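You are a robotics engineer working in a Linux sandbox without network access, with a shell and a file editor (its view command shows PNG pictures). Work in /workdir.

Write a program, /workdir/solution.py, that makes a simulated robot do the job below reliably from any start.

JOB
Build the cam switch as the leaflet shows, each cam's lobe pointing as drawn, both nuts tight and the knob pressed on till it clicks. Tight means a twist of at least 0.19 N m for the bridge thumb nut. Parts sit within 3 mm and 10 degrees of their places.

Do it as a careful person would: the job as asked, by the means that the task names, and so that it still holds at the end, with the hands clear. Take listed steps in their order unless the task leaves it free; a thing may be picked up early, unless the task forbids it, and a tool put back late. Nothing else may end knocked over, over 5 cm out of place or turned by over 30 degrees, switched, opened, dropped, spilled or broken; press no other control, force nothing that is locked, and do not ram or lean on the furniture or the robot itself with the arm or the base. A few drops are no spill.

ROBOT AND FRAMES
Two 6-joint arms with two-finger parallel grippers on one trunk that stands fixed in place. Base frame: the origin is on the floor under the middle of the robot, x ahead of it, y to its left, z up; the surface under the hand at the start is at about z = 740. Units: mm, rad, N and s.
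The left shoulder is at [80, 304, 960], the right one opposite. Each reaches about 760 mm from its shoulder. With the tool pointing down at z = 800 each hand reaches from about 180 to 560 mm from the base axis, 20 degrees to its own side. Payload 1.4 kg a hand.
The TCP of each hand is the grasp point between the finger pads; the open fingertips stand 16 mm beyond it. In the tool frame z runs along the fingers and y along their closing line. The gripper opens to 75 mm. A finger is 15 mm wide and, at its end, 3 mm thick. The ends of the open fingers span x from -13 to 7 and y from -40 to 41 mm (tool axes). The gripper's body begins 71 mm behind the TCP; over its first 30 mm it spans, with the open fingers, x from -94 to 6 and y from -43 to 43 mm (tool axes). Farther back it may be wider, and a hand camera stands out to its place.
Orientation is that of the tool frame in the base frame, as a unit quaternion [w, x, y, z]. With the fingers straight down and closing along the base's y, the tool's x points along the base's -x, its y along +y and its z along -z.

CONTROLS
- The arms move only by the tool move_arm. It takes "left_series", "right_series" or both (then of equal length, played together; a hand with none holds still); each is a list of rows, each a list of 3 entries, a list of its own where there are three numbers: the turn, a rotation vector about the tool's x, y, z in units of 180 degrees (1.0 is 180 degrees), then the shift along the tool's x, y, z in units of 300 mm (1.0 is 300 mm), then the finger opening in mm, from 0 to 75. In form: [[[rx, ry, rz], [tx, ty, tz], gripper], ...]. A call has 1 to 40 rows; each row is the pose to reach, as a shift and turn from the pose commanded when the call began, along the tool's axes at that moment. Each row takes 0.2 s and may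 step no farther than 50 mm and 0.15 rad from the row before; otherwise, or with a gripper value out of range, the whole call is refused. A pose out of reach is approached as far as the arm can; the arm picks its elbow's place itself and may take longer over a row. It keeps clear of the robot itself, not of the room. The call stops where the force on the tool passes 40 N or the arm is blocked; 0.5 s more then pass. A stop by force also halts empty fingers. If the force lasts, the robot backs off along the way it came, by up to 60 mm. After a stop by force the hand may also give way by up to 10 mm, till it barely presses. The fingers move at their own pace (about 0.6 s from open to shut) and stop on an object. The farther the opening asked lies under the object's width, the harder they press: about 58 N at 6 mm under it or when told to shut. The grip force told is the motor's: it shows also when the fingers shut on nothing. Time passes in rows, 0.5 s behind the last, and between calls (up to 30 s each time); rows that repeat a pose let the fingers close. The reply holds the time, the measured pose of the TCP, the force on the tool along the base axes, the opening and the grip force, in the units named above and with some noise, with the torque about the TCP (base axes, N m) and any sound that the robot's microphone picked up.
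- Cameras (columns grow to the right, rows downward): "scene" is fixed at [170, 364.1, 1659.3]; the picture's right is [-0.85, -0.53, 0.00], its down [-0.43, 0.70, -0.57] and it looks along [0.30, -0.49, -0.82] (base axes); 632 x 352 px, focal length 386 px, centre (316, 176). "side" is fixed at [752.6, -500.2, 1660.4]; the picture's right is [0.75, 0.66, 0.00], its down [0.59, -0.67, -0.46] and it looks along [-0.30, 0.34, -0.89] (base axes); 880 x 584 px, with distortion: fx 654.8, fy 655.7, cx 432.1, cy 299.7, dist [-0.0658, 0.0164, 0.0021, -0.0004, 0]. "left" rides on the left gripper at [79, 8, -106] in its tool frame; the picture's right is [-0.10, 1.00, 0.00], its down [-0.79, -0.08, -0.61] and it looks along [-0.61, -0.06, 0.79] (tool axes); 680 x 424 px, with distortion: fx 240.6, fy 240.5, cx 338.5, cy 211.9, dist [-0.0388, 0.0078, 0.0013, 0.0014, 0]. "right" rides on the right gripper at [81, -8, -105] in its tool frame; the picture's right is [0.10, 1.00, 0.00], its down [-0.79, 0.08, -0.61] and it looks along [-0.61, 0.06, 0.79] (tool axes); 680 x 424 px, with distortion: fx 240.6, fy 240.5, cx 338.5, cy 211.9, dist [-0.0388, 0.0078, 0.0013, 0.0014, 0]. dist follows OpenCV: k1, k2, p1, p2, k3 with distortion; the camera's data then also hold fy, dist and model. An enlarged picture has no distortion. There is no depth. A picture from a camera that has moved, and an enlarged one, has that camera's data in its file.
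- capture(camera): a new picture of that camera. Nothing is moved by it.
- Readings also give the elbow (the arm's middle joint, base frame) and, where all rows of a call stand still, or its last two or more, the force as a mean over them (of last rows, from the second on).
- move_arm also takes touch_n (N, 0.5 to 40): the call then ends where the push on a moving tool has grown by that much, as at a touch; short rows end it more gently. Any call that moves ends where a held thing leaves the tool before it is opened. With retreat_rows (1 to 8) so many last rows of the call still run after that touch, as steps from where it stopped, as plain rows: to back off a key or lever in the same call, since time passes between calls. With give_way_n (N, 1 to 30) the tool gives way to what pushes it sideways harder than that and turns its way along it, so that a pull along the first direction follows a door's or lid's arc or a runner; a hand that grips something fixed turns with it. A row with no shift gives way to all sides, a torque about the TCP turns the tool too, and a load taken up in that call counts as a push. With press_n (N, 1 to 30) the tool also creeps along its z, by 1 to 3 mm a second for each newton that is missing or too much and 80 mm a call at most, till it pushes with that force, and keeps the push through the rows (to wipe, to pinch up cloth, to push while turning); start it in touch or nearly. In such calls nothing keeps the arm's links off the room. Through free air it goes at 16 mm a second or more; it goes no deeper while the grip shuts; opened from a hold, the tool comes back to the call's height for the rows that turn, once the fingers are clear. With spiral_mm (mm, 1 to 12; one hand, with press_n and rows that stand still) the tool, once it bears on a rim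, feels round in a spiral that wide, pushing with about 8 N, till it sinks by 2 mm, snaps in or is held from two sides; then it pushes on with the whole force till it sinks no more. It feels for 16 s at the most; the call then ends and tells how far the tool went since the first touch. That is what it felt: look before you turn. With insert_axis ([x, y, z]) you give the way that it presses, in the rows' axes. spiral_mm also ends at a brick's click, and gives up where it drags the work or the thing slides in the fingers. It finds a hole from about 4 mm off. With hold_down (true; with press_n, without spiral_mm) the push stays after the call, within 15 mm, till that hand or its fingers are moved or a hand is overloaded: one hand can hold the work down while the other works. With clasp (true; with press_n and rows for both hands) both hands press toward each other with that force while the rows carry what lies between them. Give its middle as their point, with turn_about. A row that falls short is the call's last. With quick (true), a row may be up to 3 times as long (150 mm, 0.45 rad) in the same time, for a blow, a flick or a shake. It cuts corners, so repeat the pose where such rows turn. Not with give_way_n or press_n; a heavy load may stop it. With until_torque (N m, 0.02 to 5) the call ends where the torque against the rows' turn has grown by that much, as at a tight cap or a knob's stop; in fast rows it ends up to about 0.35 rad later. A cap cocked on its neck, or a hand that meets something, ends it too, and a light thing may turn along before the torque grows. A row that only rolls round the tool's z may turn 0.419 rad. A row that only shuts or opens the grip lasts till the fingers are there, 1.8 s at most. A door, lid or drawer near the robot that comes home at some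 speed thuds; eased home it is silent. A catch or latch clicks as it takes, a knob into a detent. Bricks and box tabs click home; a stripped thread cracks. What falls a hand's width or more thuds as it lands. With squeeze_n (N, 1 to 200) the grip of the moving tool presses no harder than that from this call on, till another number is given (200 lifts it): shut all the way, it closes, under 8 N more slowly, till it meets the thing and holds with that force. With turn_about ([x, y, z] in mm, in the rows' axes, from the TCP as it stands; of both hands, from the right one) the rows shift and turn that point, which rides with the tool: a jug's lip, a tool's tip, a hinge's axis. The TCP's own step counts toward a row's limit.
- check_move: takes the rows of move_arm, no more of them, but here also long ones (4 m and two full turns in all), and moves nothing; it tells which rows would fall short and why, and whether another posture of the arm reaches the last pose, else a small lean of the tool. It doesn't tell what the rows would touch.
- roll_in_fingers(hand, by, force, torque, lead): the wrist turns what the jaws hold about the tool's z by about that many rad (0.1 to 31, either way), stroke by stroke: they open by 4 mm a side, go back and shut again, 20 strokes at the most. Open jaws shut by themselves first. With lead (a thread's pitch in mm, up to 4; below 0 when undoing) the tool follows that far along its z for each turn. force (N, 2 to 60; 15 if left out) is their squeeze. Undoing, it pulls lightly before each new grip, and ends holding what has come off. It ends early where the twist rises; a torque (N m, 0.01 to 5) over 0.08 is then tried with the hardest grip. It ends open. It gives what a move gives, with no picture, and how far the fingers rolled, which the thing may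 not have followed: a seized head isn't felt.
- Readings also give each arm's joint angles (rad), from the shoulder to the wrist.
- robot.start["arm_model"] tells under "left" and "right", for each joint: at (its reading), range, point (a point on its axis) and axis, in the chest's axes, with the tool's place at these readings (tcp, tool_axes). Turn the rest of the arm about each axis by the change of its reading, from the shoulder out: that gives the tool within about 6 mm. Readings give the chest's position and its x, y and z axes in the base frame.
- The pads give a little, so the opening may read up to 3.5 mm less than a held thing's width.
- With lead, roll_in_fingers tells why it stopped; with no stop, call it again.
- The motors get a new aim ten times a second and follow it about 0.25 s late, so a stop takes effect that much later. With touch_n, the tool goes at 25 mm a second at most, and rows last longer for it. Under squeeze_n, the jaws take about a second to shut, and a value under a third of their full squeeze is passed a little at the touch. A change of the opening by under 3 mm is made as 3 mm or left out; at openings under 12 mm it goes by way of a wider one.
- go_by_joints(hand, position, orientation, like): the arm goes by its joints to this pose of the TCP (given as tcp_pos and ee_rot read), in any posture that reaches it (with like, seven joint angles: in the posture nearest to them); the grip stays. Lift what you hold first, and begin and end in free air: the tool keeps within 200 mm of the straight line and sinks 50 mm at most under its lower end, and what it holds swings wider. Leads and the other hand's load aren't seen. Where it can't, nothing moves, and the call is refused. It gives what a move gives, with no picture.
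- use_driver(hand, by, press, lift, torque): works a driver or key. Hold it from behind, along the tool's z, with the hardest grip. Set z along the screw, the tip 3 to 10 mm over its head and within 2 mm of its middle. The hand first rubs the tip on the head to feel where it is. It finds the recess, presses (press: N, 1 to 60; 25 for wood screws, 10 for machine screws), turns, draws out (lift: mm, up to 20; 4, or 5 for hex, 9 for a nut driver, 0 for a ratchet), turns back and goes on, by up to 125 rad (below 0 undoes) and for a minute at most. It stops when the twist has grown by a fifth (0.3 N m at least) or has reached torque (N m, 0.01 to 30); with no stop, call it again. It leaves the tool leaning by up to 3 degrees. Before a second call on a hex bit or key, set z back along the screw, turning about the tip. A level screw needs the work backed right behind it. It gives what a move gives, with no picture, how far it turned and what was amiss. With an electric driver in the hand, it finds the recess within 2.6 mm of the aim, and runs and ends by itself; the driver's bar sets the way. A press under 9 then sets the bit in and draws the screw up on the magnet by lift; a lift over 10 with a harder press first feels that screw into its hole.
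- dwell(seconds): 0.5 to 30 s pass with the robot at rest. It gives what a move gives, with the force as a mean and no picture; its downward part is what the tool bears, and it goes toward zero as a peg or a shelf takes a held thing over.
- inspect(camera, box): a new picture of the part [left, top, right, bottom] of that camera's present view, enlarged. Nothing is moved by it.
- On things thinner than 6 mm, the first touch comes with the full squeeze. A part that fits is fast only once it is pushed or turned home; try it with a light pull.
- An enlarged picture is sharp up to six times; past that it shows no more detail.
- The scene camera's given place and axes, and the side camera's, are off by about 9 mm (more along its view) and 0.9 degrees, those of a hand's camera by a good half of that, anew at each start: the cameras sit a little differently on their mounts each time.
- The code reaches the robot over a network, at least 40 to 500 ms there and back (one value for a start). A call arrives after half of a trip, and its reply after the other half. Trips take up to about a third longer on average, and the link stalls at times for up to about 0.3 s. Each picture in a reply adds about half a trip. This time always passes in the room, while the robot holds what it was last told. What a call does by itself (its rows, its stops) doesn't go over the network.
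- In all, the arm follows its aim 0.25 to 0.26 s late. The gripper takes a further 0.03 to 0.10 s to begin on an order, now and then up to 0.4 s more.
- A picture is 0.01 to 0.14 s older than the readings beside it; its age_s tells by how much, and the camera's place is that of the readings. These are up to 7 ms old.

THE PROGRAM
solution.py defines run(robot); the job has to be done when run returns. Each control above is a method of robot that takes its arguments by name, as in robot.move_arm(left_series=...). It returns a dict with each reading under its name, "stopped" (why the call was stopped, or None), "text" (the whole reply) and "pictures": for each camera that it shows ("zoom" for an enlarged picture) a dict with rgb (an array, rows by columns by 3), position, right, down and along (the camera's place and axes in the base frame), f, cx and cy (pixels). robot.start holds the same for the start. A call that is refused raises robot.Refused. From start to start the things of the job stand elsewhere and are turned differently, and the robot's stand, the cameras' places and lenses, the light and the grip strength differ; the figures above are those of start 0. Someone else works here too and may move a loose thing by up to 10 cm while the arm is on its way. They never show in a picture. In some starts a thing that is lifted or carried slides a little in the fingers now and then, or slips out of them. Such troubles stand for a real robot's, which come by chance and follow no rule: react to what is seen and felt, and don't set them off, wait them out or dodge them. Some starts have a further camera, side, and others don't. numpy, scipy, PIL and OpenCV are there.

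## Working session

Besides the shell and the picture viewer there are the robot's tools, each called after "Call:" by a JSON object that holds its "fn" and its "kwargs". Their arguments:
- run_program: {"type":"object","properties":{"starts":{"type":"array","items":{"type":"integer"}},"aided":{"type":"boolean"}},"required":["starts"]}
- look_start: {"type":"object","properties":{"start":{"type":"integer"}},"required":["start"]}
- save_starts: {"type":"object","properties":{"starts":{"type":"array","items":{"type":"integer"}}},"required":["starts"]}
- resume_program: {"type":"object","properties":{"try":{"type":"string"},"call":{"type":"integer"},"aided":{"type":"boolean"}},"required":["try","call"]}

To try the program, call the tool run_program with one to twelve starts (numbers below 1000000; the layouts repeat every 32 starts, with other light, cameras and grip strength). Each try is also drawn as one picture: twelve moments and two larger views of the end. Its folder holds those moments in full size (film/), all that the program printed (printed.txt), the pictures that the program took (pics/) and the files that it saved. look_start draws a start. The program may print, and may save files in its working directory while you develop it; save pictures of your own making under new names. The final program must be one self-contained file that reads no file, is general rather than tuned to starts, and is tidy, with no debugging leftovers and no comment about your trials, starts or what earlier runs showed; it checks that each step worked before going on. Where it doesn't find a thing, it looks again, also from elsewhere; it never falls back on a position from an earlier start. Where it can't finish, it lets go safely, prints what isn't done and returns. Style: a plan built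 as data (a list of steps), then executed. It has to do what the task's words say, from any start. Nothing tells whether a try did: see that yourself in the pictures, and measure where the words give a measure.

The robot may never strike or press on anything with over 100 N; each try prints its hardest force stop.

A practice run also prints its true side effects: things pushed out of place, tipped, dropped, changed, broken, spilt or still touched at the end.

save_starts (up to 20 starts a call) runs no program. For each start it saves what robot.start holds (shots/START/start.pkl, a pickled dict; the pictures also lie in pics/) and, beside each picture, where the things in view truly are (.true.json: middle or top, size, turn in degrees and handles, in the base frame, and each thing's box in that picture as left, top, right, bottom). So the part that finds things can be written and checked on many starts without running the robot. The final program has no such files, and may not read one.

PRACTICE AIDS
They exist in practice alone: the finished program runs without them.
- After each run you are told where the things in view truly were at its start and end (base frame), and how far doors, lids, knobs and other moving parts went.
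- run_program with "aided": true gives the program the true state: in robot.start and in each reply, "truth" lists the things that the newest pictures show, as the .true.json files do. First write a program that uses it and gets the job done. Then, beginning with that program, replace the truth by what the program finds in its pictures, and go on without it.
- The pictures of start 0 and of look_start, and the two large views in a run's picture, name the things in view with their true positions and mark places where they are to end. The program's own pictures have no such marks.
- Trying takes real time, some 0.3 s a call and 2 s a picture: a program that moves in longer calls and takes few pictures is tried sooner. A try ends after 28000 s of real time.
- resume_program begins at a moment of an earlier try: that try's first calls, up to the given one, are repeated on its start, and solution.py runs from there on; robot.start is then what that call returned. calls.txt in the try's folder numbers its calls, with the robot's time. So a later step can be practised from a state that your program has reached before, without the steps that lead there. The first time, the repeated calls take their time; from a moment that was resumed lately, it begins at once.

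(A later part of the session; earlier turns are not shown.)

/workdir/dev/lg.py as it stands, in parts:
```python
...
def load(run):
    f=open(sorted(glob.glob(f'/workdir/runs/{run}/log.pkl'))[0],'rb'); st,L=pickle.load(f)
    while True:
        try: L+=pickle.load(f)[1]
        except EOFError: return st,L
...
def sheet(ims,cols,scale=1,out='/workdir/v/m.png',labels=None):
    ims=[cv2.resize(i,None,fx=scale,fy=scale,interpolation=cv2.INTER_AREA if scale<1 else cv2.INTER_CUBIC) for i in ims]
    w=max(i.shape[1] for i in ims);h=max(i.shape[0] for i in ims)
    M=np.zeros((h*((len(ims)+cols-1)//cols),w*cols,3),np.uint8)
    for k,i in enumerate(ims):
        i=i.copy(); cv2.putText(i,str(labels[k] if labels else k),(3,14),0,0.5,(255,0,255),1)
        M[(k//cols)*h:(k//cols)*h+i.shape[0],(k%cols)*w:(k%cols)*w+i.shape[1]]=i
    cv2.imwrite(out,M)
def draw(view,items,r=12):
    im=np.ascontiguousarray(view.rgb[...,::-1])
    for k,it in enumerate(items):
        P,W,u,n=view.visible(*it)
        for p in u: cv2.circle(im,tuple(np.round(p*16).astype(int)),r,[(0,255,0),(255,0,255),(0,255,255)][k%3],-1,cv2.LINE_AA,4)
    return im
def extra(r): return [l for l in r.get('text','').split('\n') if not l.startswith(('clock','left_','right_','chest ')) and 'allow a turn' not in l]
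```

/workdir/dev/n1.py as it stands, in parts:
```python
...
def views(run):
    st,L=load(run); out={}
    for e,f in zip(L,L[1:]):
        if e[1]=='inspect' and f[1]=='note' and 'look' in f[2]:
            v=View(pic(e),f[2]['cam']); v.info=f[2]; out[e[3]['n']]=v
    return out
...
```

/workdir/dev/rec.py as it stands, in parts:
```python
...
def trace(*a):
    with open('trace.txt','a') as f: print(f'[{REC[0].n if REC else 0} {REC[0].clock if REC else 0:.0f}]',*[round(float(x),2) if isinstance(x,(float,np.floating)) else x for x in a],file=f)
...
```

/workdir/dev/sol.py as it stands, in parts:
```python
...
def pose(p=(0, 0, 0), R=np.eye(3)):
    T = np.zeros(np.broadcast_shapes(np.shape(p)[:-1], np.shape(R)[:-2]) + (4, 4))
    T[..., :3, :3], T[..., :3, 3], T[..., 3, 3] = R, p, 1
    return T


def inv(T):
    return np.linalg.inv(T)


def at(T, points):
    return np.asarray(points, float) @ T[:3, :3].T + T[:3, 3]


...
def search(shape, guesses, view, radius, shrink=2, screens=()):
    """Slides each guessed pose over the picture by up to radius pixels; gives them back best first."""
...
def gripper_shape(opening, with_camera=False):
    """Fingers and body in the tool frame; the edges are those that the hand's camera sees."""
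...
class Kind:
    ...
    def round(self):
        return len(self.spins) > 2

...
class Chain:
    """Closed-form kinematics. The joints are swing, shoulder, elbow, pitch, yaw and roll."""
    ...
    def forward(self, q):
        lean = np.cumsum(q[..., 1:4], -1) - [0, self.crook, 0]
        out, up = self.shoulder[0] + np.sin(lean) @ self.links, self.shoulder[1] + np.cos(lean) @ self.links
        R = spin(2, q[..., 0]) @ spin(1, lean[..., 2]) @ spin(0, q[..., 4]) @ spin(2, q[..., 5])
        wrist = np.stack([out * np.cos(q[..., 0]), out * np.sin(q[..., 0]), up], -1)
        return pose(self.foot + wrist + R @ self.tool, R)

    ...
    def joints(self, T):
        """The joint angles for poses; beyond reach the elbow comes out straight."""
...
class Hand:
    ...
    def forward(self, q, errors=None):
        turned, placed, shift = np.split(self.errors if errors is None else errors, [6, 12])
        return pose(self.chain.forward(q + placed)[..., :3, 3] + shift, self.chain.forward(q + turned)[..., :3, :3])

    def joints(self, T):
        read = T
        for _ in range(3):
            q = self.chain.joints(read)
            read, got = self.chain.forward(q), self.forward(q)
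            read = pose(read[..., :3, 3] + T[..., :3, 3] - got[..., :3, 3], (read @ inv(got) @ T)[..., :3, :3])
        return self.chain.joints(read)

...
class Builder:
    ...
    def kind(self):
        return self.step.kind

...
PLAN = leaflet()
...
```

```bash
cd /workdir/runs; cat > ../dev/t.sh <<'EOF'
#!/bin/bash
# t.sh RUN FROM TO : trace lines for calls FROM..TO
awk -v a=$2 -v b=$3 '{n=substr($1,2)+0; if (n>=a && n<=b) print}' /workdir/runs/$1/trace.txt | grep -v "lineup" | sed 's/  */ /g; s/\[ /[/g; s/^\[\([0-9]*\) [0-9]*\]/\1/' | cut -c1-${4:-130}
EOF
chmod +x ../dev/t.sh; ../dev/t.sh 029_start32 30 100; echo; ../dev/t.sh 029_start34 40 120
```

```text
30 mount right [-3.21 5.05 4.57] [-0. 0.33 -0.34] [np.float64(0.96), np.float64(0.96), np.float64(0.96)]
33 find base right [490.79 -132.54 739.89] -98.68 0.79
33 errors [0.9 0.75 1.04 0.54 1.15 0.06] [500.02 -122.61 -94.31]
35 base view 0.82
35 errors [0.93 0.7 1.08 0.53 1.12 0.48 0.52] [501.6 -122. -94.04]
37 base view 0.81
37 errors [0.91 0.72 1.06 0.54 1.13 0.55 1.3 0.75] [501.43 -121.11 -94.14]
39 base view 0.79
39 errors [0.88 0.76 1.03 0.52 1.16 0.53 1.56 0.78 1.17] [499.01 -120.36 -94.38]
41 base view 0.8
41 errors [0.89 0.75 1.03 0.53 1.15 0.51 1.82 0.78 1.51 1.44] [499.78 -120.18 -94.33]
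42 === step 0 barrier
45 spot barrier [551.28 186.24 753. ] 0.83 True
45 fetch barrier left [3.6 inf] [548.77 185.66 753.03] 0.59 0.59 50.0
47 again 0.87 [-1.11 -4.32 2.67] [-0.68 0.59 -0.12]
49 again 0.8 [-0.3 -0.52 0.1 ] [0.35 -0.62 -0.38]
50 sunk 6.74 [-4.52 -0.1 -5. ]
51 closed 33.4 57.9
53 grip 0.76 33.4 [7.13 1.57 0.88] [0.86 50.06 1.33]
53 route 0 left 2.54 24.61 1000.0
56 base 0.71 [0.88 -0.68 -0.18] [0.2 -0.29 0.01]
56 grip 0.76 33.4 [11.96 -0.75 -0.91] [0.55 0.3 1.82]
56 TROUBLE the barrier has slid in the fingers
56 route 0 left 2.62 24.41 3.34
59 base 0.66 [-0.52 -0.07 0.23] [0.04 0.04 -0.04]
59 grip 0.71 33.4 [0.77 2.23 0. ] [-0.05 0. -0.77]
59 gap 35.11 [4.93 11.59] [3.21 -1.53 -0.56] 2.12
62 base 0.67 [-0.51 0.35 0.2 ] [-0.07 0.02 -0.02]
62 grip 0.72 33.4 [-5.13 0.89 0.05] [0.03 -0.02 -1.83]
62 TROUBLE the barrier has slid in the fingers
62 route 0 left 2.43 24.42 3.65
65 base 0.68 [-0.08 -0.97 0.09] [0.04 -0.07 -0.03]
65 grip 0.68 33.4 [1.12 -9.55 -0.05] [0. 0.04 -16.37]
65 TROUBLE the barrier has slid in the fingers
65 route 0 left 2.44 24.47 3.34
68 base 0.76 [-0.37 -0.55 -1.55] [-0.03 0.07 0.05]
68 grip 0.76 33.4 [-5.23 -1.29 0. ] [0.04 -0.01 6.97]
68 TROUBLE the barrier has slid in the fingers
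68 route 0 left 2.43 24.4 3.78
71 base 0.72 [0.88 1.13 0.41] [0.05 -0.05 0.09]
71 grip 0.72 33.4 [-1.72 -0.82 -0.01] [-0.02 0. -5.26]
71 gap 34.76 [3.85 5.99] [3.01 -1.45 -5.53] 4.63
74 base 0.72 [-1.33 -0.43 -0.32] [-0.08 0.09 -0.07]
74 grip 0.72 33.4 [10.19 5.89 0.05] [0.01 -0.02 -4.22]
74 TROUBLE the barrier has slid in the fingers
74 route 0 left 2.43 24.39 3.34
77 base 0.75 [0.49 -0.36 -0.07] [-0. -0.02 0.03]
77 grip 0.71 33.4 [-0.25 -0.52 -0.04] [0.03 0.03 -2.03]
77 gap 36.92 [3.68 7.65] [3.13 -1.82 -1.97] 2.36
80 base 0.7 [-0.78 0.2 -0.07] [-0.02 0.06 -0.01]
80 grip 0.68 33.4 [-1.79 -0.63 0.05] [-0.04 -0.03 -0.37]
80 gap 13.39 [-1.48 3.65] [1.07 -0.47 -0.26] 1.35
85 base 0.66 [0.75 0.75 0.34] [0.08 -0.09 0.09]
85 grip 0.72 33.4 [-2.23 -1.48 0. ] [0.01 0.01 -2.29]
85 gap 16.4 [0.21 1.01] [0.13 -1.96 -2.24] 3.45
88 base 0.72 [-0.52 -0.87 -0.36] [-0.06 0.06 -0.09]
88 grip 0.7 33.4 [-0.9 -0.15 -0. ] [-0.01 -0.02 0.35]
88 TROUBLE the barrier has slid in the fingers
88 route 0 left 2.43 24.37 3.34
91 base 0.72 [0.34 0.08 -0.19] [0.04 -0.03 0.01]
91 grip 0.74 33.4 [2.98 1.52 -0.06] [0.01 0.03 2.99]
91 gap 32.46 [6.51 9.13] [2.87 -1.96 3.17] 2.55
94 base 0.66 [0.24 0.8 0.25] [0.01 -0.04 0.1 ]
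94 grip 0.69 33.4 [-5.6 -5. 0.06] [0.02 -0. -5.33]
94 gap 18.4 [-3.16 -1.93] [0.91 -0.64 -5.44] 4.56
97 base 0.73 [-0.83 -1.15 0.14] [0.04 0.06 -0.14]
97 grip 0.71 33.4 [-2.7 -4.05 0.01] [-0.05 -0.01 2.34]
97 TROUBLE the barrier has slid in the fingers
97 route 0 left 2.43 24.43 3.87
100 base 0.75 [0.23 0.09 -0.2 ] [-0.04 -0.03 0.05]
100 grip 0.75 33.4 [6.62 3.48 -0.07] [0.04 0.02 4.03]
100 TROUBLE the barrier has slid in the fingers
100 route 0 left 2.43 24.36 3.34

41 base view 0.78
41 errors [0.77 0.81 1.2 1. 0.88 0.99 2.19 0.81 0.93 0.54] [490.99 67.99 -106.69]
42 === step 0 barrier
45 spot barrier [555.78 331.47 753. ] 0.9 True
45 fetch barrier left [0.72 inf] [553.36 331.45 752.43] 0.26 6.22 50.0
47 again 0.89 [-0.76 1.67 2.03] [1.27 -1.09 0.28]
49 again 0.81 [-0.01 -1.61 -0.17] [-0.56 0.79 -0.36]
51 again 0.82 [-0.09 0.68 -0.22] [-0.02 0.07 0.07]
52 sunk 5.82 [-3.63 -0.59 -2.93]
53 closed 33.4 51.8
55 grip 0.72 33.4 [1.17 3.3 11.73] [-0.49 56.95 -0.9 ]
55 route 0 left 2.5 25.3 1000.0
58 base 0.65 [0.8 -0.96 0.18] [0.27 0.09 0.04]
58 grip 0.71 33.4 [1.05 0.08 -0.13] [-0.09 0.05 -1.5 ]
58 gap 34.01 [-1.86 10.2 ] [4.24 0.75 -1.65] 1.9
61 base 0.7 [-0.63 -0.2 0.31] [-0.06 0.03 -0.1 ]
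61 grip 0.72 33.4 [1.07 -0.04 0.05] [0.01 -0.02 -1.13]
61 gap 9.24 [-0.5 3.94] [1.32 0.49 -0.92] 0.99
64 base 0.73 [0.05 -0.32 -0.13] [0.03 0.01 -0.03]
64 grip 0.73 33.4 [-1.13 -0.35 -0.01] [0. 0. -3.38]
64 gap 10.03 [-1.61 2.37] [0.09 0.42 -3.27] 3.9
67 base 0.69 [0. -0.53 -0.28] [0.05 -0. 0.01]
67 grip 0.73 33.4 [2.12 -0.77 0.01] [-0. -0. -3.83]
67 TROUBLE the barrier has slid in the fingers
67 route 0 left 2.51 25.29 1000.0
70 base 0.68 [0.5 0.28 -0.74] [0.04 -0.01 0.09]
70 grip 0.71 33.4 [-2.48 -0.26 -0.04] [-0. 0.01 -1.59]
70 gap 37.45 [-2.44 9.74] [4.31 0.3 -1.85] 2.45
73 base 0.65 [-0.66 -0.67 0.13] [-0.02 0.02 -0.1 ]
73 grip 0.65 33.4 [2.23 -0.17 0.06] [-0.08 -0.01 -1.11]
73 gap 7.48 [0.94 3.17] [1.24 0.18 -0.98] 0.84
78 base 0.63 [0.13 0.68 -0.03] [-0.03 0.01 0.04]
78 grip 0.56 33.4 [2.52 0.26 -0.01] [0.07 -0.03 0.78]
78 gap 5.36 [2.5 2.71] [0.32 0.35 0.79] 1.53
81 base 0.64 [0.42 0.27 0.18] [0.05 -0. 0.04]
81 grip 0.67 33.4 [-5.46 0.14 0.01] [-0.05 0.01 1.7 ]
81 gap 14.15 [-5.27 4.3 ] [1.27 0.31 1.58] 1.74
84 base 0.63 [-0.45 -0.59 -0.22] [-0.12 -0.06 -0.06]
84 grip 0.73 33.4 [3.34 -0.2 -0.01] [0.05 0.01 -1.14]
84 gap 8.94 [1.4 3.13] [1.5 0.52 -0.93] 1.05
87 base 0.65 [0.23 0.18 0.01] [0.06 0.05 0.06]
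87 grip 0.65 33.4 [-4.09 -0.46 0. ] [-0.03 0. -2.08]
87 gap 12.22 [-4.21 3.27] [0.58 0.91 -1.85] 2.74
90 base 0.65 [-0.38 -0.57 0.02] [0.04 -0.03 -0.11]
90 grip 0.7 33.4 [6.75 0.6 -0. ] [0.04 -0.01 1.09]
90 gap 4.86 [4.52 3.6 ] [0.89 0.23 1.16] 2.48
93 base 0.64 [0.36 0.65 -0.03] [-0.03 0.03 0.1 ]
93 grip 0.73 33.4 [-4.18 0.45 0. ] [0. -0.01 3.47]
93 gap 12.41 [-3.67 4.39] [1.37 0.22 3.21] 2.47
96 base 0.66 [-0.46 -0.35 0.3 ] [0.01 -0.03 -0.11]
96 grip 0.72 33.4 [0.44 1.22 -0.01] [-0.01 0. 8.51]
96 TROUBLE the barrier has slid in the fingers
96 route 0 left 2.5 25.26 1000.0
99 base 0.67 [0.55 0.56 0.32] [-0.03 -0.03 0.06]
99 grip 0.72 33.4 [-1.2 -0.29 -0.05] [-0.02 0.04 -1.97]
99 gap 35.49 [-1.46 9.27] [4.68 0.44 -1.85] 1.58
102 base 0.71 [-0.57 -0.28 0.5 ] [-0. -0. -0.04]
102 grip 0.64 33.4 [-0.01 -0.08 0.06] [-0. -0.03 -0.15]
102 gap 9.89 [-1.33 4.08] [1.17 0.16 -0.02] 0.53
107 base 0.69 [-0.1 -0.7 0.19] [0.01 0. -0.05]
107 grip 0.71 33.4 [0.13 -0.06 0. ] [0.02 0. -0.19]
107 gap 9.83 [-1.07 3.45] [1.03 0.11 -0.19] 0.61
112 base 0.71 [0.21 1.08 -0.01] [0.01 -0.02 0.11]
112 grip 0.65 33.4 [0.67 0.64 -0.01] [-0.02 -0.01 3.38]
112 gap 9.53 [-0.36 3.65] [0.72 -0.02 3.35] 2.33
115 base 0.68 [-0.13 0.07 0.01] [-0.06 0.03 -0.03]
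115 grip 0.66 33.4 [-0.88 -0.2 0.01] [-0. -0. -0.58]
115 gap 10.62 [-1.39 3.04] [1.38 0.13 -0.63] 0.66
120 base 0.68 [-0.34 0.26 0.08] [-0.07 -0.03 0.03]
120 grip 0.68 33.4 [0.08 0.01 -0. ] [0.02 0.01 0.21]
120 gap 10.65 [-1.04 3.61] [0.91 -0.02 0.29] 0.51
```

```bash
cd /workdir/dev; cat > g1.py <<'EOF'
# g1.py RUN:STEP:N ... : picture N with the held part as believed after it (green) and before it (magenta)
from n1 import *
ims=[];C={}
for a in sys.argv[1:]:
    run,k,n=a.split(':'); n=int(n); kind=PLAN[int(k)].kind
    if run not in C: C={run:views(run)}
    V=C[run]; v=V[n]; i=v.info; nx=V[min(m for m in V if m>n)].info
    scr=[(gripper_shape(round(i['width']*2)/2),i['tool'])]
    items=[(kind.shape,i['tool']@inv(g),scr) for g in (nx['grip'],i['grip']) if g is not None]
    ims.append(draw(v,items,18)[::-1,::-1])
sheet(ims,2 if len(ims)<5 else 3,1 if len(ims)<5 else .7,labels=sys.argv[1:])
EOF
python3 g1.py 029_start32:0:53 029_start32:0:56 029_start34:0:55 029_start34:0:58
```

```text
(no output)
```

View /workdir/v/m.png

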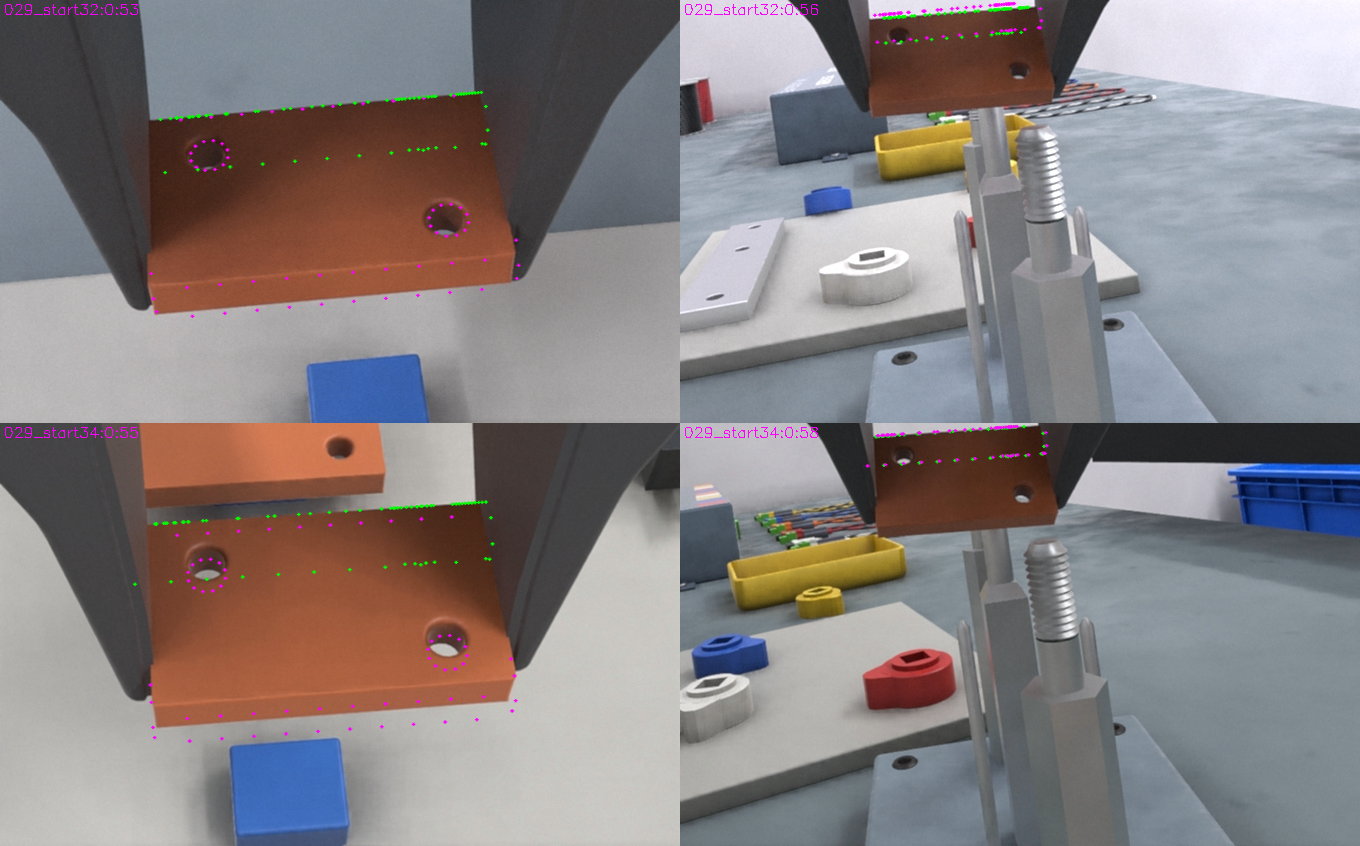

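```bash
cd /workdir/runs; grep -n "TROUBLE\|=== step" 029_start33/trace.txt | cut -c1-80 | head -12 | tr '\n' ';'; echo; ../dev/t.sh 029_start33 200 400 | grep -v "^[0-9]* gap\|again 0.[6-9]" | head -60
```

```text
23:[42 74] === step 0 barrier;123:[152 258] TROUBLE the barrier has slid in the fingers;156:[185 309] === step 1 switch;172:[204 350] TROUBLE the switch is no longer where it was seen;191:[228 408] TROUBLE the left arm was stopped on its way;236:[278 480] TROUBLE the base is not where it was;240:[283 485] === step 2 red cam;271:[317 546] === step 3 barrier;301:[347 588] === step 4 switch;320:[367 617] TROUBLE the switch has slid in the fingers;322:[368 622] TROUBLE the left arm was stopped on its way;324:[371 626] TROUBLE the left arm was stopped on its way;
200 down [-1.55 1.31 -0.72]
202 fetch switch left [0.11 2.11] [345. 170. 740.] 0.0 18.0 43.7
204 again 0.18 [10.01 -8.97 7.37] [-26.72 40.17 -149.26]
204 TROUBLE the switch is no longer where it was seen
207 spot switch [611.42 321.5 753. ] 0.74 True
207 fetch switch left [2.11 inf] [609.16 321.52 747.45] 0.49 24.32 43.7
212 sunk 6.68 [0.59 0.9 -0.86]
213 closed 27.0 56.0
215 grip 0.7 27.0 [-0.03 -0.01 -0.18] [-0.05 -0.03 0.07]
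215 route 1 left inf 0.0 2.11
217 down [-1.45 2.07 -0.91]
219 fetch switch left [0.11 2.11] [345. 170. 740.] 0.0 18.0 43.7
224 sunk 6.31 [-0.58 0.3 -0.5 ]
225 closed 27.0 56.2
227 grip 0.71 27.0 [3.82 0.71 -0.42] [0.36 36.74 0.81]
227 route 1 left inf 0.0 2.73
228 TROUBLE the left arm was stopped on its way
228 route 1 left inf 0.0 2.73
232 down [4.34 -3.32 8.46]
234 fetch switch left [0.11 2.11] [345. 0. 740.] 0.0 18.0 43.7
239 sunk 7.15 [1.37 0.89 0.7 ]
240 closed 27.0 55.9
242 grip 0.63 27.0 [0.51 -0.05 0.02] [-0.03 -0.06 -0.18]
242 route 1 left 0.0 0.0 2.11
245 base 0.81 [0.47 0.79 0.17] [-0.05 -0.05 0.17]
245 grip 0.72 27.0 [0.25 0.04 -0.26] [0.25 -0.28 0.25]
248 base 0.83 [-0.4 -0.02 -0.56] [-0.03 0.01 -0.07]
248 grip 0.72 27.0 [-0.02 -0.08 0.05] [-0.22 -0.14 -0.14]
251 base 0.82 [-0.32 -0.88 0.32] [0.04 -0.01 -0.1 ]
251 grip 0.72 27.0 [-0.15 -0.06 0.12] [-0.25 0.11 -0.32]
254 base 0.81 [-0.18 0.18 -0.4 ] [-0.06 0.03 0.04]
254 grip 0.74 27.0 [0.21 0.09 -0.11] [0.37 -0.29 0.51]
254 entered [-0.44 -0.17 -4.79] [-0.01 0.08 -0.01]
255 slide [0.18 0.06 36.21] [0.21 -0.36 -0.05]
256 slide [-0.36 0.43 19.83] [0.09 -0.17 0.04]
257 slide [0.6 0.25 5.74] [0.14 -0.27 0.04]
258 slide [0.63 -0.18 3.95] [0.09 -0.17 0.04]
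259 slide [0.8 0.06 2.85] [0.09 -0.17 0.04]
262 base 0.75 [-0.12 -0.41 0.46] [0.08 0.01 -0. ]
262 grip 0.62 27.0 [0.35 -5.91 3.5 ] [9.21 36.52 30.63]
266 stall [0.84 -1.63 6.68] [19.54 30.01 4.53]
267 slide [0.88 -2.56 5.45] [-1.55 0.99 1.37]
270 base 0.45 [12.18 0.37 10.42] [-2.54 -3.22 5.58]
270 grip 0.52 27.4 [-4.79 5.57 -5.01] [5.45 -0.23 -18.4 ]
274 stall [-3.12 -12.16 -1.22] [-10.62 10.81 -2.14]
278 base 0.34 [-17.58 -3.19 -6.67] [-0.27 7.3 -17.53]
278 TROUBLE the base is not where it was
281 find base left [500.82 19.89 743.21] -68.41 0.8
283 base 0.84 [0.56 1.88 -11.01] [2.58 3.16 0.05]
283 SEAT 1 0.83 [0.08 -0.14 0.29] [-0.03 0.01 -0.28]
283 === step 2 red cam
287 spot red cam [477.97 -140.12 753. ] 0.81 True
287 fetch red cam left [0.89 2.32] [475.09 -143.3 747.56] 0.68 36.67 53.2
295 sunk 3.95 [-1.17 0.14 1.75]
296 sunk 1.75 [-1.71 1.19 -1.87]
297 closed 35.5 56.6
299 grip 0.63 35.5 [0.06 1.01 -0.06] [0.2 -0.01 1.12]
299 route 2 left 0.63 0.0 2.53
302 base 0.81 [1.02 -2.8 0.58] [0.15 -0.21 0.11]
302 grip 0.75 35.5 [0.12 -0.06 -0.03] [0.03 -0.55 0.24]
```

```bash
cd /workdir/dev; cat > st.py <<'EOF'
from lg import *
for run in sys.argv[1:]:
    st,L=load(run); last=None
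    for e in L:
        if e[1] not in('note','inspect'):
            x=[l for l in extra(e[3]) if not l.startswith('stops so')]
            if x and x!=last: print(run,e[3]['n'],e[1],' | '.join(x)[:230])
            last=x or last
EOF
python3 st.py $(cd ../runs; ls -d 029*) | cut -c5-
```

```text
start33 228 move_arm left hand out of reach, approached as far as the arm can: row 25 (row 25: the arm would meet the robot's body; short by 25.0 mm and 0.0 rad)
start33 368 move_arm left hand out of reach, approached as far as the arm can: row 16 (row 16: the arm would meet the robot's body; short by 4.0 mm and 0.0 rad)
start33 371 move_arm left hand out of reach, approached as far as the arm can: row 2 (row 2: the arm would meet the robot's body; short by 26.0 mm and 0.017 rad)
start33 374 move_arm left hand out of reach, approached as far as the arm can: row 3 (row 3: the arm would meet the robot's body; short by 5.0 mm and 0.0 rad)
start33 377 move_arm left hand out of reach, approached as far as the arm can: row 3 (row 3: the arm would meet the robot's body; short by 7.0 mm and 0.0 rad)
start33 380 move_arm left hand out of reach, approached as far as the arm can: row 3 (row 3: the arm would meet the robot's body; short by 9.0 mm and 0.0 rad)
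start33 383 move_arm left hand out of reach, approached as far as the arm can: row 2 (row 2: the arm would meet the robot's body; short by 28.0 mm and 0.0 rad)
start33 386 move_arm left hand out of reach, approached as far as the arm can: row 3 (row 3: the arm would meet the robot's body; short by 7.0 mm and 0.0 rad)
start33 389 move_arm left hand out of reach, approached as far as the arm can: row 3 (row 3: the arm would meet the robot's body; short by 6.0 mm and 0.0 rad)
start33 392 move_arm left hand out of reach, approached as far as the arm can: row 3 (row 3: the arm would meet the robot's body; short by 8.0 mm and 0.0 rad)
start33 395 move_arm left hand out of reach, approached as far as the arm can: row 2 (row 2: the arm would meet the robot's body; short by 26.0 mm and 0.0 rad)
start33 398 move_arm left hand out of reach, approached as far as the arm can: row 3 (row 3: the arm would meet the robot's body; short by 6.0 mm and 0.0 rad)
start33 401 move_arm left hand out of reach, approached as far as the arm can: row 3 (row 3: the arm would meet the robot's body; short by 9.0 mm and 0.0 rad)
start33 404 move_arm left hand out of reach, approached as far as the arm can: row 2 (row 2: the arm would meet the robot's body; short by 26.0 mm and 0.0 rad)
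start33 407 move_arm left hand out of reach, approached as far as the arm can: row 3 (row 3: the arm would meet the robot's body; short by 6.0 mm and 0.0 rad)
start33 416 move_arm left hand out of reach, approached as far as the arm can: row 2 (row 2: the arm would meet the robot's body; short by 28.0 mm and 0.0 rad)
start33 419 move_arm left hand out of reach, approached as far as the arm can: row 2 (row 2: the arm would meet the robot's body; short by 27.0 mm and 0.0 rad)
start33 422 move_arm left hand out of reach, approached as far as the arm can: row 2 (row 2: the arm would meet the robot's body; short by 24.0 mm and 0.0 rad)
start33 425 move_arm left hand out of reach, approached as far as the arm can: row 3 (row 3: the arm would meet the robot's body; short by 8.0 mm and 0.0 rad)
start33 428 move_arm left hand out of reach, approached as far as the arm can: row 2 (row 2: the arm would meet the robot's body; short by 26.0 mm and 0.0 rad)
start33 431 move_arm left hand out of reach, approached as far as the arm can: row 3 (row 3: the arm would meet the robot's body; short by 6.0 mm and 0.0 rad)
start37 1492 move_arm heard: snap
start38 231 move_arm left hand out of reach, approached as far as the arm can: row 24 (row 24: the arm would meet the robot's body; short by 34.0 mm and 0.0 rad)
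start38 237 move_arm left hand out of reach, approached as far as the arm can: row 8 (row 8: the arm would meet the robot's body; short by 3.0 mm and 0.0 rad)
start41 978 move_arm heard: snap
```

```bash
cd /workdir/dev; python3 - <<'EOF'
from lg import *
import re
for run,ns in (('029_start33',(228,368,371,374,377)),('029_start38',(231,237))):
    st,L=load(run); ch=Chain(st,'left')
    for e,f in zip(L,L[1:]):
        if e[1]=='move_arm' and e[3]['n'] in ns:
            r=e[3]; T=pose(r['left_tcp_pos'],Rotation.from_quat(np.roll(r['left_ee_rot'],-1)).as_matrix())
            row=int(re.search(r'row (\d+)',r['text'])[1]); print(run,r['n'],'rows',len(e[2]['left_series']),row,'end tcp',T[:3,3],'z',T[:3,2],'x',T[:3,0],'wrist',at(T,-ch.tool),'elbow',r['left_elbow'],np.degrees(ch.joints(T)).round())
            if f[1]=='note' and 'aims' in f[2]:
                A=ch.forward(f[2]['aims']); 
                for k in (0,min(row-1,len(A)-1),-1): print('    ',k,A[k][:3,3],A[k][:3,2],'wrist',at(A[k],-ch.tool).round(),np.degrees(f[2]['aims'][k]).round())
print(ch.foot,ch.shoulder,ch.links,ch.tool,np.degrees(ch.limit))
EOF
```

```text
029_start33 228 rows 32 25 end tcp [322.1   3.1 866.2] z [ 0.76 -0.01 -0.65] x [-0.65  0.05 -0.76] wrist [ 223.68    2.61 1007.32] elbow [105.0, 218.0, 1213.0] [-61.  16. 122.  12. -42. -46.]
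     0 [351.43 171.61 829.24] [-0.1  -0.25 -0.96] wrist [ 345.  178. 1001.] [-23.  17. 120.  43.  16.  99.]
     24 [323.77   2.5  835.46] [ 0.78  0.   -0.63] wrist [222.   1. 974.] [-62.  21. 125.   4. -43. -48.]
     -1 [325.68   0.01 771.73] [ 0.77 -0.01 -0.63] wrist [225.   1. 911.] [-61.  32. 127. -11. -42. -47.]
029_start33 368 rows 24 16 end tcp [319.4   1.3 872.9] z [ 0.78  0.06 -0.62] x [-0.62 -0.08 -0.78] wrist [ 216.94   -5.23 1010.96] elbow [105.0, 213.0, 1212.0] [-63.  17. 119.  18. -46. -58.]
     0 [498.55  35.12 886.98] [ 0.3  -0.56 -0.77] wrist [ 459.   97. 1043.] [-27.  33.  88.  24.  21.  36.]
     15 [320.06   3.51 837.98] [ 0.78  0.08 -0.62] wrist [217.  -7. 975.] [-63.  22. 121.  12. -47. -59.]
     -1 [321.54   0.37 777.32] [ 0.78  0.07 -0.62] wrist [219.  -8. 915.] [-63.  33. 124.  -2. -47. -58.]
029_start33 371 rows 9 2 end tcp [323.1  -0.5 869.5] z [ 0.78  0.07 -0.62] x [-0.62 -0.08 -0.78] wrist [ 220.35   -8.19 1007.28] elbow [107.8, 208.1, 1211.0] [-63.  18. 118.  18. -46. -58.]
     0 [322.8   -2.06 871.64] [ 0.78  0.07 -0.62] wrist [ 220.  -10. 1009.] [-63.  18. 117.  19. -47. -58.]
     1 [319.77   3.81 837.59] [ 0.78  0.08 -0.63] wrist [218.  -6. 976.] [-63.  22. 121.  12. -47. -58.]
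     -1 [321.54   0.37 777.32] [ 0.78  0.07 -0.62] wrist [219.  -8. 915.] [-63.  33. 124.  -2. -47. -58.]
029_start33 374 rows 11 3 end tcp [321.6   1.7 869.9] z [ 0.78  0.08 -0.63] x [-0.62 -0.07 -0.78] wrist [ 219.92   -7.76 1008.37] elbow [107.0, 209.0, 1211.1] [-63.  18. 118.  19. -46. -58.]
     0 [324.52  -5.07 906.13] [ 0.79  0.05 -0.61] wrist [ 220.  -10. 1043.] [-63.  15. 114.  24. -46. -58.]
     2 [319.61   4.12 825.18] [ 0.78  0.08 -0.63] wrist [218.  -6. 964.] [-63.  24. 122.   9. -47. -58.]
     -1 [321.54   0.37 777.32] [ 0.78  0.07 -0.62] wrist [219.  -8. 915.] [-63.  33. 124.  -2. -47. -58.]
029_start33 377 rows 11 3 end tcp [319.9   1.8 872.1] z [ 0.78  0.07 -0.62] x [-0.62 -0.07 -0.78] wrist [ 217.79   -6.68 1010.32] elbow [106.0, 211.0, 1211.9] [-63.  18. 118.  19. -46. -58.]
     0 [324.32  -4.36 905.52] [ 0.79  0.05 -0.61] wrist [ 220.   -9. 1042.] [-63.  15. 114.  24. -46. -58.]
     2 [319.84   4.43 826.35] [ 0.78  0.08 -0.62] wrist [216.  -7. 963.] [-63.  24. 122.   9. -47. -58.]
     -1 [321.54   0.37 777.32] [ 0.78  0.07 -0.62] wrist [219.  -8. 915.] [-63.  33. 124.  -2. -47. -58.]
029_start38 231 rows 31 24 end tcp [ 318.5 -177.4  876.6] z [ 0.77  0.11 -0.63] x [-0.61 -0.17 -0.77] wrist [ 217.78 -188.31 1015.56] elbow [136.0, 65.0, 1096.0] [-72.  59.  47.  63. -50. -80.]
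     0 [552.66 133.27 846.88] [ 0.03 -0.6  -0.8 ] wrist [ 549.  198. 1006.] [-12.  55.  57.  58.  36.  73.]
     23 [ 321.29 -174.3   829.72] [ 0.78  0.13 -0.61] wrist [ 218. -189.  967.] [-72.  62.  53.  55. -51. -80.]
     -1 [ 324.15 -176.28  774.97] [ 0.77  0.12 -0.62] wrist [ 222. -188.  913.] [-72.  66.  57.  45. -50. -80.]
029_start38 237 rows 8 8 end tcp [ 323.2 -175.9  796.5] z [ 0.77  0.12 -0.62] x [-0.6  -0.17 -0.78] wrist [ 221.16 -188.33  934.36] elbow [140.0, 56.1, 1076.9] [-72.  64.  56.  48. -51. -79.]
     0 [ 324.96 -181.43  788.87] [ 0.78  0.1  -0.62] wrist [ 222. -190.  926.] [-72.  64.  57.  45. -51. -79.]
     7 [ 323.72 -177.66  798.77] [ 0.78  0.11 -0.62] wrist [ 221. -189.  936.] [-72.  64.  56.  48. -51. -79.]
     -1 [ 323.72 -177.66  798.77] [ 0.78  0.11 -0.62] wrist [ 221. -189.  936.] [-72.  64.  56.  48. -51. -79.]
[ 60.1 300.    0. ] [ 19.99 960.1 ] [263.96 252.23  73.98] [ 44.     0.04 166.24] [148.  88.   2.  88.  88. 118.]
```

View /workdir/runs/029_start33/film.png

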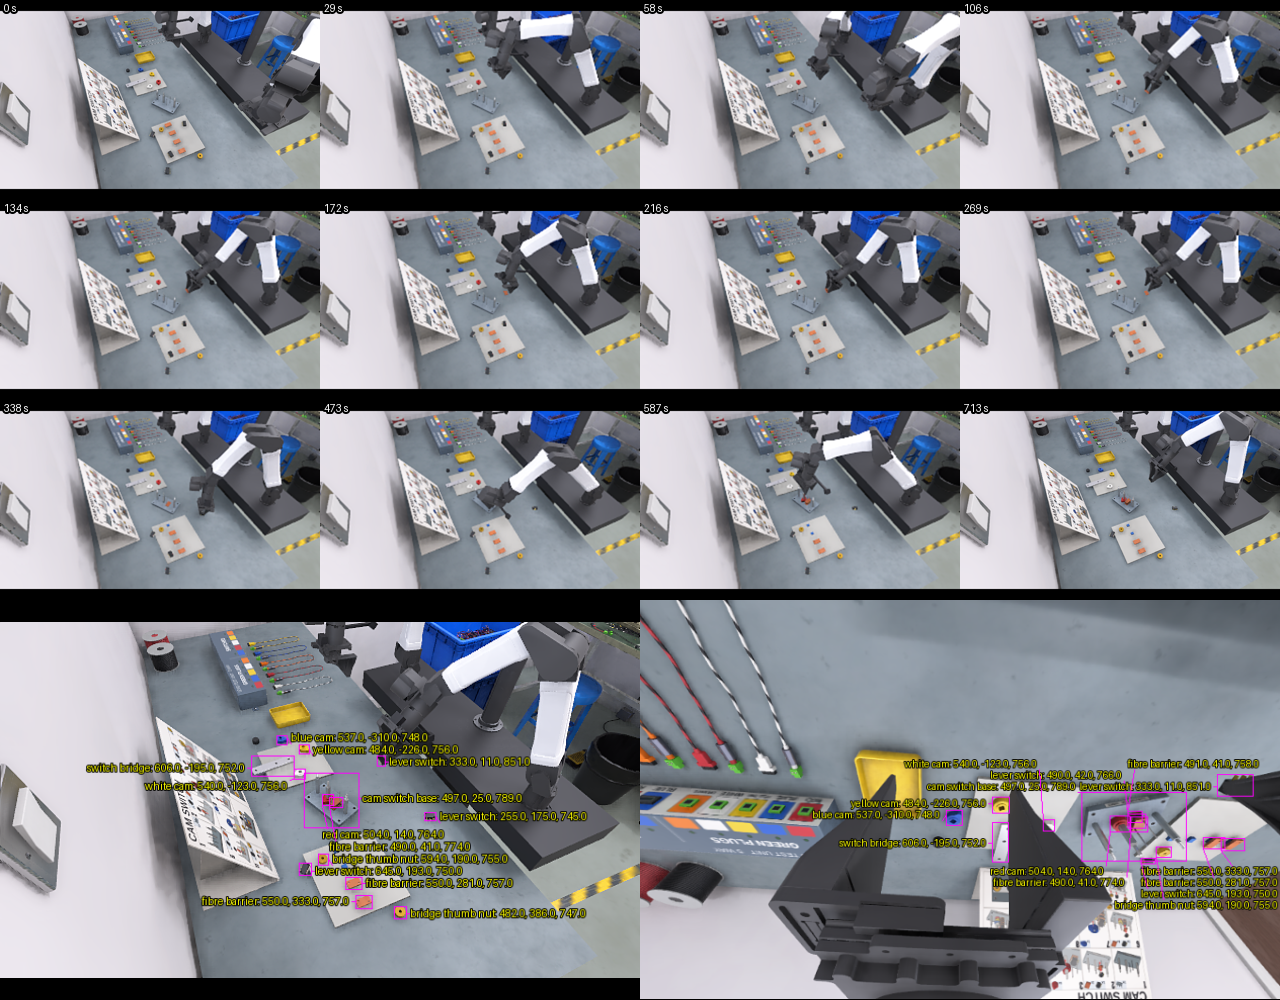

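```bash
cd /workdir/runs; for s in 37 40 41; do echo "-- $s"; grep "TROUBLE\|=== step" 029_start$s/trace.txt | sed 's/^\[\([0-9]*\) [0-9]*\]/\1/; s/=== step//' | cut -c1-40 | uniq -f1 | tr '\n' ';'; echo; done; for s in 35 36 37 38 39 40 41; do echo "-- $s big grip changes:"; grep " grip " 029_start$s/trace.txt | sed 's/[][]/ /g' | awk '{r=sqrt($9^2+$10^2+$11^2); if (r>8) printf "%s:%.0f(%s) ", $1, r, $4}' | cut -c1-400; echo; done
```

```text
-- 37
42  0 barrier;70  1 switch;111  2 red cam;172 TROUBLE the base is not where it was;177  3 barrier;238  4 switch;375  5 yellow cam;408  6 barrier;456  7 switch;497  8 blue cam;528  9 barrier;574  10 switch;603  11 white cam;610 TROUBLE the white cam is no longer w;645  12 bridge;758 TROUBLE the bridge does not go over ;1059 TROUBLE the bridge does not go over;1151  13 thumb nut;1210 TROUBLE the nut does not run down i;1323  14 thumb nut;1450  15 knob;
-- 40
42  0 barrier;90  1 switch;167  2 red cam;216 TROUBLE the base is not where it was;222 TROUBLE the red cam has slid in the ;275 TROUBLE the base is not where it was;281 TROUBLE the red cam has slid in the ;424 TROUBLE the base is not where it was;457  3 barrier;497 TROUBLE the base is not where it was;556  4 switch;630  5 yellow cam;682  6 barrier;721  7 switch;805  8 blue cam;826 TROUBLE the blue cam is no longer wh;831 TROUBLE a place is out of the left a;
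-- 41
42  0 barrier;120 TROUBLE the base is not where it was;125  1 switch;155  2 red cam;190  3 barrier;230  4 switch;289  5 yellow cam;321  6 barrier;352  7 switch;380  8 blue cam;408  9 barrier;432 TROUBLE the barrier has slid in the ;471  10 switch;540  11 white cam;576  12 bridge;609 TROUBLE the base is not where it was;654  13 thumb nut;683 TROUBLE a place is out of the left a;788  14 thumb nut;829 TROUBLE a place is out of the right ;939  15 knob;
-- 35 big grip changes:
72:34(0.68) 116:33(0.68) 243:26(0.61) 246:25(0.7) 262:31(0.64) 281:32(0.74) 413:12(0.71) 520:32(0.69) 534:32(0.64) 548:32(0.64) 566:32(0.67) 578:32(0.64) 594:31(0.71) 612:32(0.68) 635:32(0.69) 652:32(0.71) 670:32(0.69) 696:31(0.68) 711:32(0.72) 

-- 36 big grip changes:
118:21(0.69) 132:22(0.69) 222:10(0.67) 261:24(0.7) 275:26(0.74) 289:26(0.74) 305:26(0.73) 319:26(0.74) 390:21(0.69) 471:25(0.76) 487:26(0.74) 501:26(0.74) 516:25(0.74) 532:26(0.73) 548:26(0.74) 564:26(0.74) 580:26(0.74) 596:26(0.74) 612:27(0.71) 658:22(0.67) 672:21(0.73) 684:22(0.69) 707:22(0.71) 719:21(0.7) 732:22(0.68) 752:22(0.73) 766:23(0.69) 781:22(0.71) 804:23(0.69) 819:22(0.69) 833:23(0.69)

-- 37 big grip changes:
155:25(0.75) 164:8(0.75) 250:23(0.69) 270:25(0.7) 285:20(0.7) 299:23(0.69) 311:25(0.71) 323:25(0.69) 335:23(0.73) 421:22(0.74) 467:31(0.45) 540:31(0.74) 

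-- 38 big grip changes:
53:21(0.75) 94:24(0.74) 125:21(0.73) 230:24(0.82) 251:25(0.73) 267:26(0.73) 280:25(0.73) 296:25(0.72) 310:25(0.73) 324:26(0.73) 339:25(0.73) 353:25(0.74) 367:25(0.73) 380:25(0.73) 395:26(0.73) 409:25(0.69) 423:25(0.73) 436:25(0.73) 452:26(0.73) 467:25(0.72) 484:26(0.73) 

-- 39 big grip changes:
117:46(0.69) 131:41(0.72) 145:41(0.77) 157:41(0.77) 169:42(0.72) 181:41(0.73) 194:45(0.72) 280:46(0.73) 305:42(0.8) 326:42(0.71) 380:39(0.75) 395:46(0.69) 407:41(0.67) 419:41(0.76) 433:46(0.71) 447:46(0.74) 459:45(0.78) 471:41(0.78) 485:45(0.74) 499:46(0.73) 513:45(0.79) 525:41(0.8) 537:41(0.79) 551:45(0.72) 563:41(0.78) 577:46(0.71) 591:46(0.74) 603:45(0.77) 617:41(0.77) 629:41(0.79) 

-- 40 big grip changes:
53:21(0.88) 118:19(0.74) 199:30(0.7) 208:13(0.78) 222:10(0.8) 258:26(0.79) 267:11(0.79) 281:22(0.51) 488:39(0.68) 572:10(0.66) 736:46(0.62) 

-- 41 big grip changes:
55:38(0.71) 96:37(0.64) 429:30(0.76) 432:15(0.65) 499:31(0.64) 606:64(0.56) 952:32(0.77) 
```

```bash
cd /workdir/runs; ../dev/t.sh 029_start41 672 700 | head -14; echo; ../dev/t.sh 029_start40 820 842 | head -12; echo; ../dev/t.sh 029_start37 660 730 | grep -v " base\| grip"| head -24; ../dev/t.sh 029_start37 1175 1325 | grep -v "stroke\| grip"| head -40
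```

```text
673 base 0.64 [-0.42 0.45 0.15] [0.05 -0.07 -0.03]
673 grip 0.81 23.8 [-0.07 -0.04 0.03] [-0.09 0.04 0.17]
673 gap 9.63 [2.1 3.2] [0.91 -0.54 0.02] 0.42
676 base 0.64 [-0.11 0.01 -0.18] [-0.02 0.01 0.04]
676 grip 0.8 23.8 [0.02 -0.01 0. ] [-0.05 -0.03 0.08]
676 gap 9.58 [1.4 2.13] [0.62 -0.43 -0. ] 0.43
679 base 0.65 [0.39 0.87 0.31] [-0.29 0.18 0.14]
679 grip 0.8 23.8 [-0.03 0.04 0.1 ] [0.53 -0.37 -1.87]
679 entered [0.34 -0.02 -6.54] [0.16 -0.14 -0.1 ]
683 base 0.67 [0.8 0.38 -0.25] [-0.06 0.01 -0.01]
683 SEAT 13 0.73 [-0.21 -0.54 6.37] [-0.06 -0.18 -0. ]
683 TROUBLE a place is out of the left arm's reach
685 base 0.68 [-0.18 -0.13 0.01] [0.1 0. 0.03]
685 SEAT 13 0.76 [-0.1 -0.21 6.13] [0.02 -0.14 0. ]

821 down [-0.64 0.72 0.67]
823 fetch blue cam left [0.29 0.5 ] [346.8 3.11 740. ] 0.0 24.0 46.0
826 again 0.18 [21.63 -13.15 12.26] [-40. 19.53 -118.58]
826 TROUBLE the blue cam is no longer where it was seen
829 spot blue cam [554.25 333.86 753. ] 0.32 True
830 spot blue cam [554.18 281.23 753. ] 0.31 True
831 spot blue cam [555. 229.11 753. ] 0.35 True
831 TROUBLE a place is out of the left arm's reach
834 spot blue cam [553.84 280.38 753. ] 0.31 True
835 spot blue cam [554. 229.11 753. ] 0.34 True
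836 spot blue cam [554.18 333. 753. ] 0.3 False
836 TROUBLE a place is out of the left arm's reach

662 gap 25.09 [-0.68 1.76] [0.3 1.12 0.16] 0.51
665 gap 8.04 [0.12 1.7 ] [0.13 0.26 -0.08] 0.45
670 gap 7.88 [-0.02 -1.16] [-0.74 0.33 0.04] 0.36
675 gap 6.49 [0.68 -0.28] [-0.47 0.19 -0.01] 0.39
680 gap 6.28 [0.23 0.44] [-0.2 0.34 -0.09] 0.35
685 gap 5.75 [-0.05 -1.64] [-0.77 0.36 0.18] 0.32
690 gap 5.7 [0.42 0.38] [-0.27 0.33 -0.28] 0.33
695 gap 5.23 [0.55 -0.36] [-0.38 0.32 -0.14] 0.31
700 gap 5.11 [0.7 -0.09] [-0.16 0.28 0.02] 0.31
705 gap 4.96 [0.88 -0.17] [-0.12 0.25 0.08] 0.32
710 gap 4.65 [0.39 -0.88] [-0.32 0.42 0.24] 0.39
715 gap 4.42 [0.73 -0.13] [-0.13 0.37 -0.05] 0.4
720 gap 4.2 [0.84 0.38] [0.18 0.35 -0.04] 0.42
725 gap 3.99 [0.81 0.36] [0.23 0.38 -0.07] 0.46
730 gap 4.03 [1.05 -0.42] [0.13 0.35 0.23] 0.52
1176 base 0.64 [0.26 -1.05 0.57] [0.08 0.04 -0.12]
1176 gap 12.07 [-1.76 1.33] [1.16 0.9 0.05] 0.26
1179 base 0.7 [-0.96 0.55 -0.4 ] [-0.11 -0.05 0.16]
1179 entered [-0.19 0.38 -6.15] [0.03 -0.01 -0.19]
1183 base 0.64 [0.03 -0.44 -0.41] [-0.11 0.04 -0.09]
1183 SEAT 13 0.79 [-0.21 0.24 6.11] [-0.01 -0.16 0. ]
1186 base 0.71 [-2.66 -0.77 0.46] [0.38 0.18 0.36]
1209 base 0.7 [0.19 -0.59 -0.15] [-0.5 -0.29 -0.58]
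1209 SEAT 13 0.42 [0.18 -0.14 5.37] [-0.47 1.75 0.01]
1210 TROUBLE the nut does not run down its stud
1212 base 0.69 [-0.03 1.24 -0.37] [0.6 0.34 0.81]
1212 SEAT 13 0.47 [0.44 0.38 5.63] [1.52 1.74 -0.01]
1215 base 0.7 [4.64 1.02 -0.92] [-0.55 -0.22 -0.52]
1215 SEAT 13 0.76 [-0.01 -0.08 5.07] [-0.01 -0.15 0. ]
1218 base 0.68 [-3.31 -0.4 0.3 ] [-0.12 0.08 0.1 ]
1241 base 0.71 [-1.26 -0.95 1.16] [0.03 -0.22 -0.35]
1241 SEAT 13 0.72 [-0.33 -0.4 3.86] [0.44 0.17 0. ]
1263 base 0.68 [-0.27 -0.56 -0.06] [-0.02 -0.01 -0.03]
1263 SEAT 13 0.3 [0.35 0.03 12.29] [0.8 -0.1 0. ]
1264 TROUBLE the nut does not run down its stud
1266 base 0.7 [-0.19 0.96 1.09] [0.8 0.31 0.71]
1266 SEAT 13 0.38 [-0.01 0.09 12.18] [-0.24 0.05 0. ]
1269 base 0.69 [5.33 1.05 -2.36] [-0.64 -0.14 -0.31]
1269 SEAT 13 0.76 [-0.03 0.19 2.2 ] [-0.06 0.1 0. ]
1272 base 0.7 [-4.53 -1.65 1.6 ] [0.02 -0.07 -0.22]
1295 base 0.72 [-0.56 -0.23 0.06] [0.04 -0.02 0.03]
1295 SEAT 13 0.8 [-0.41 -0.31 1.12] [0.3 0.11 0. ]
1318 tighten [0.23 0.35]
1322 base 0.73 [0.45 0.02 -0.23] [-0.16 -0.02 -0.14]
1322 SEAT 13 0.77 [-0.2 -0.26 0.75] [0.43 0.12 -0. ]
1323 === step 14 thumb nut
```

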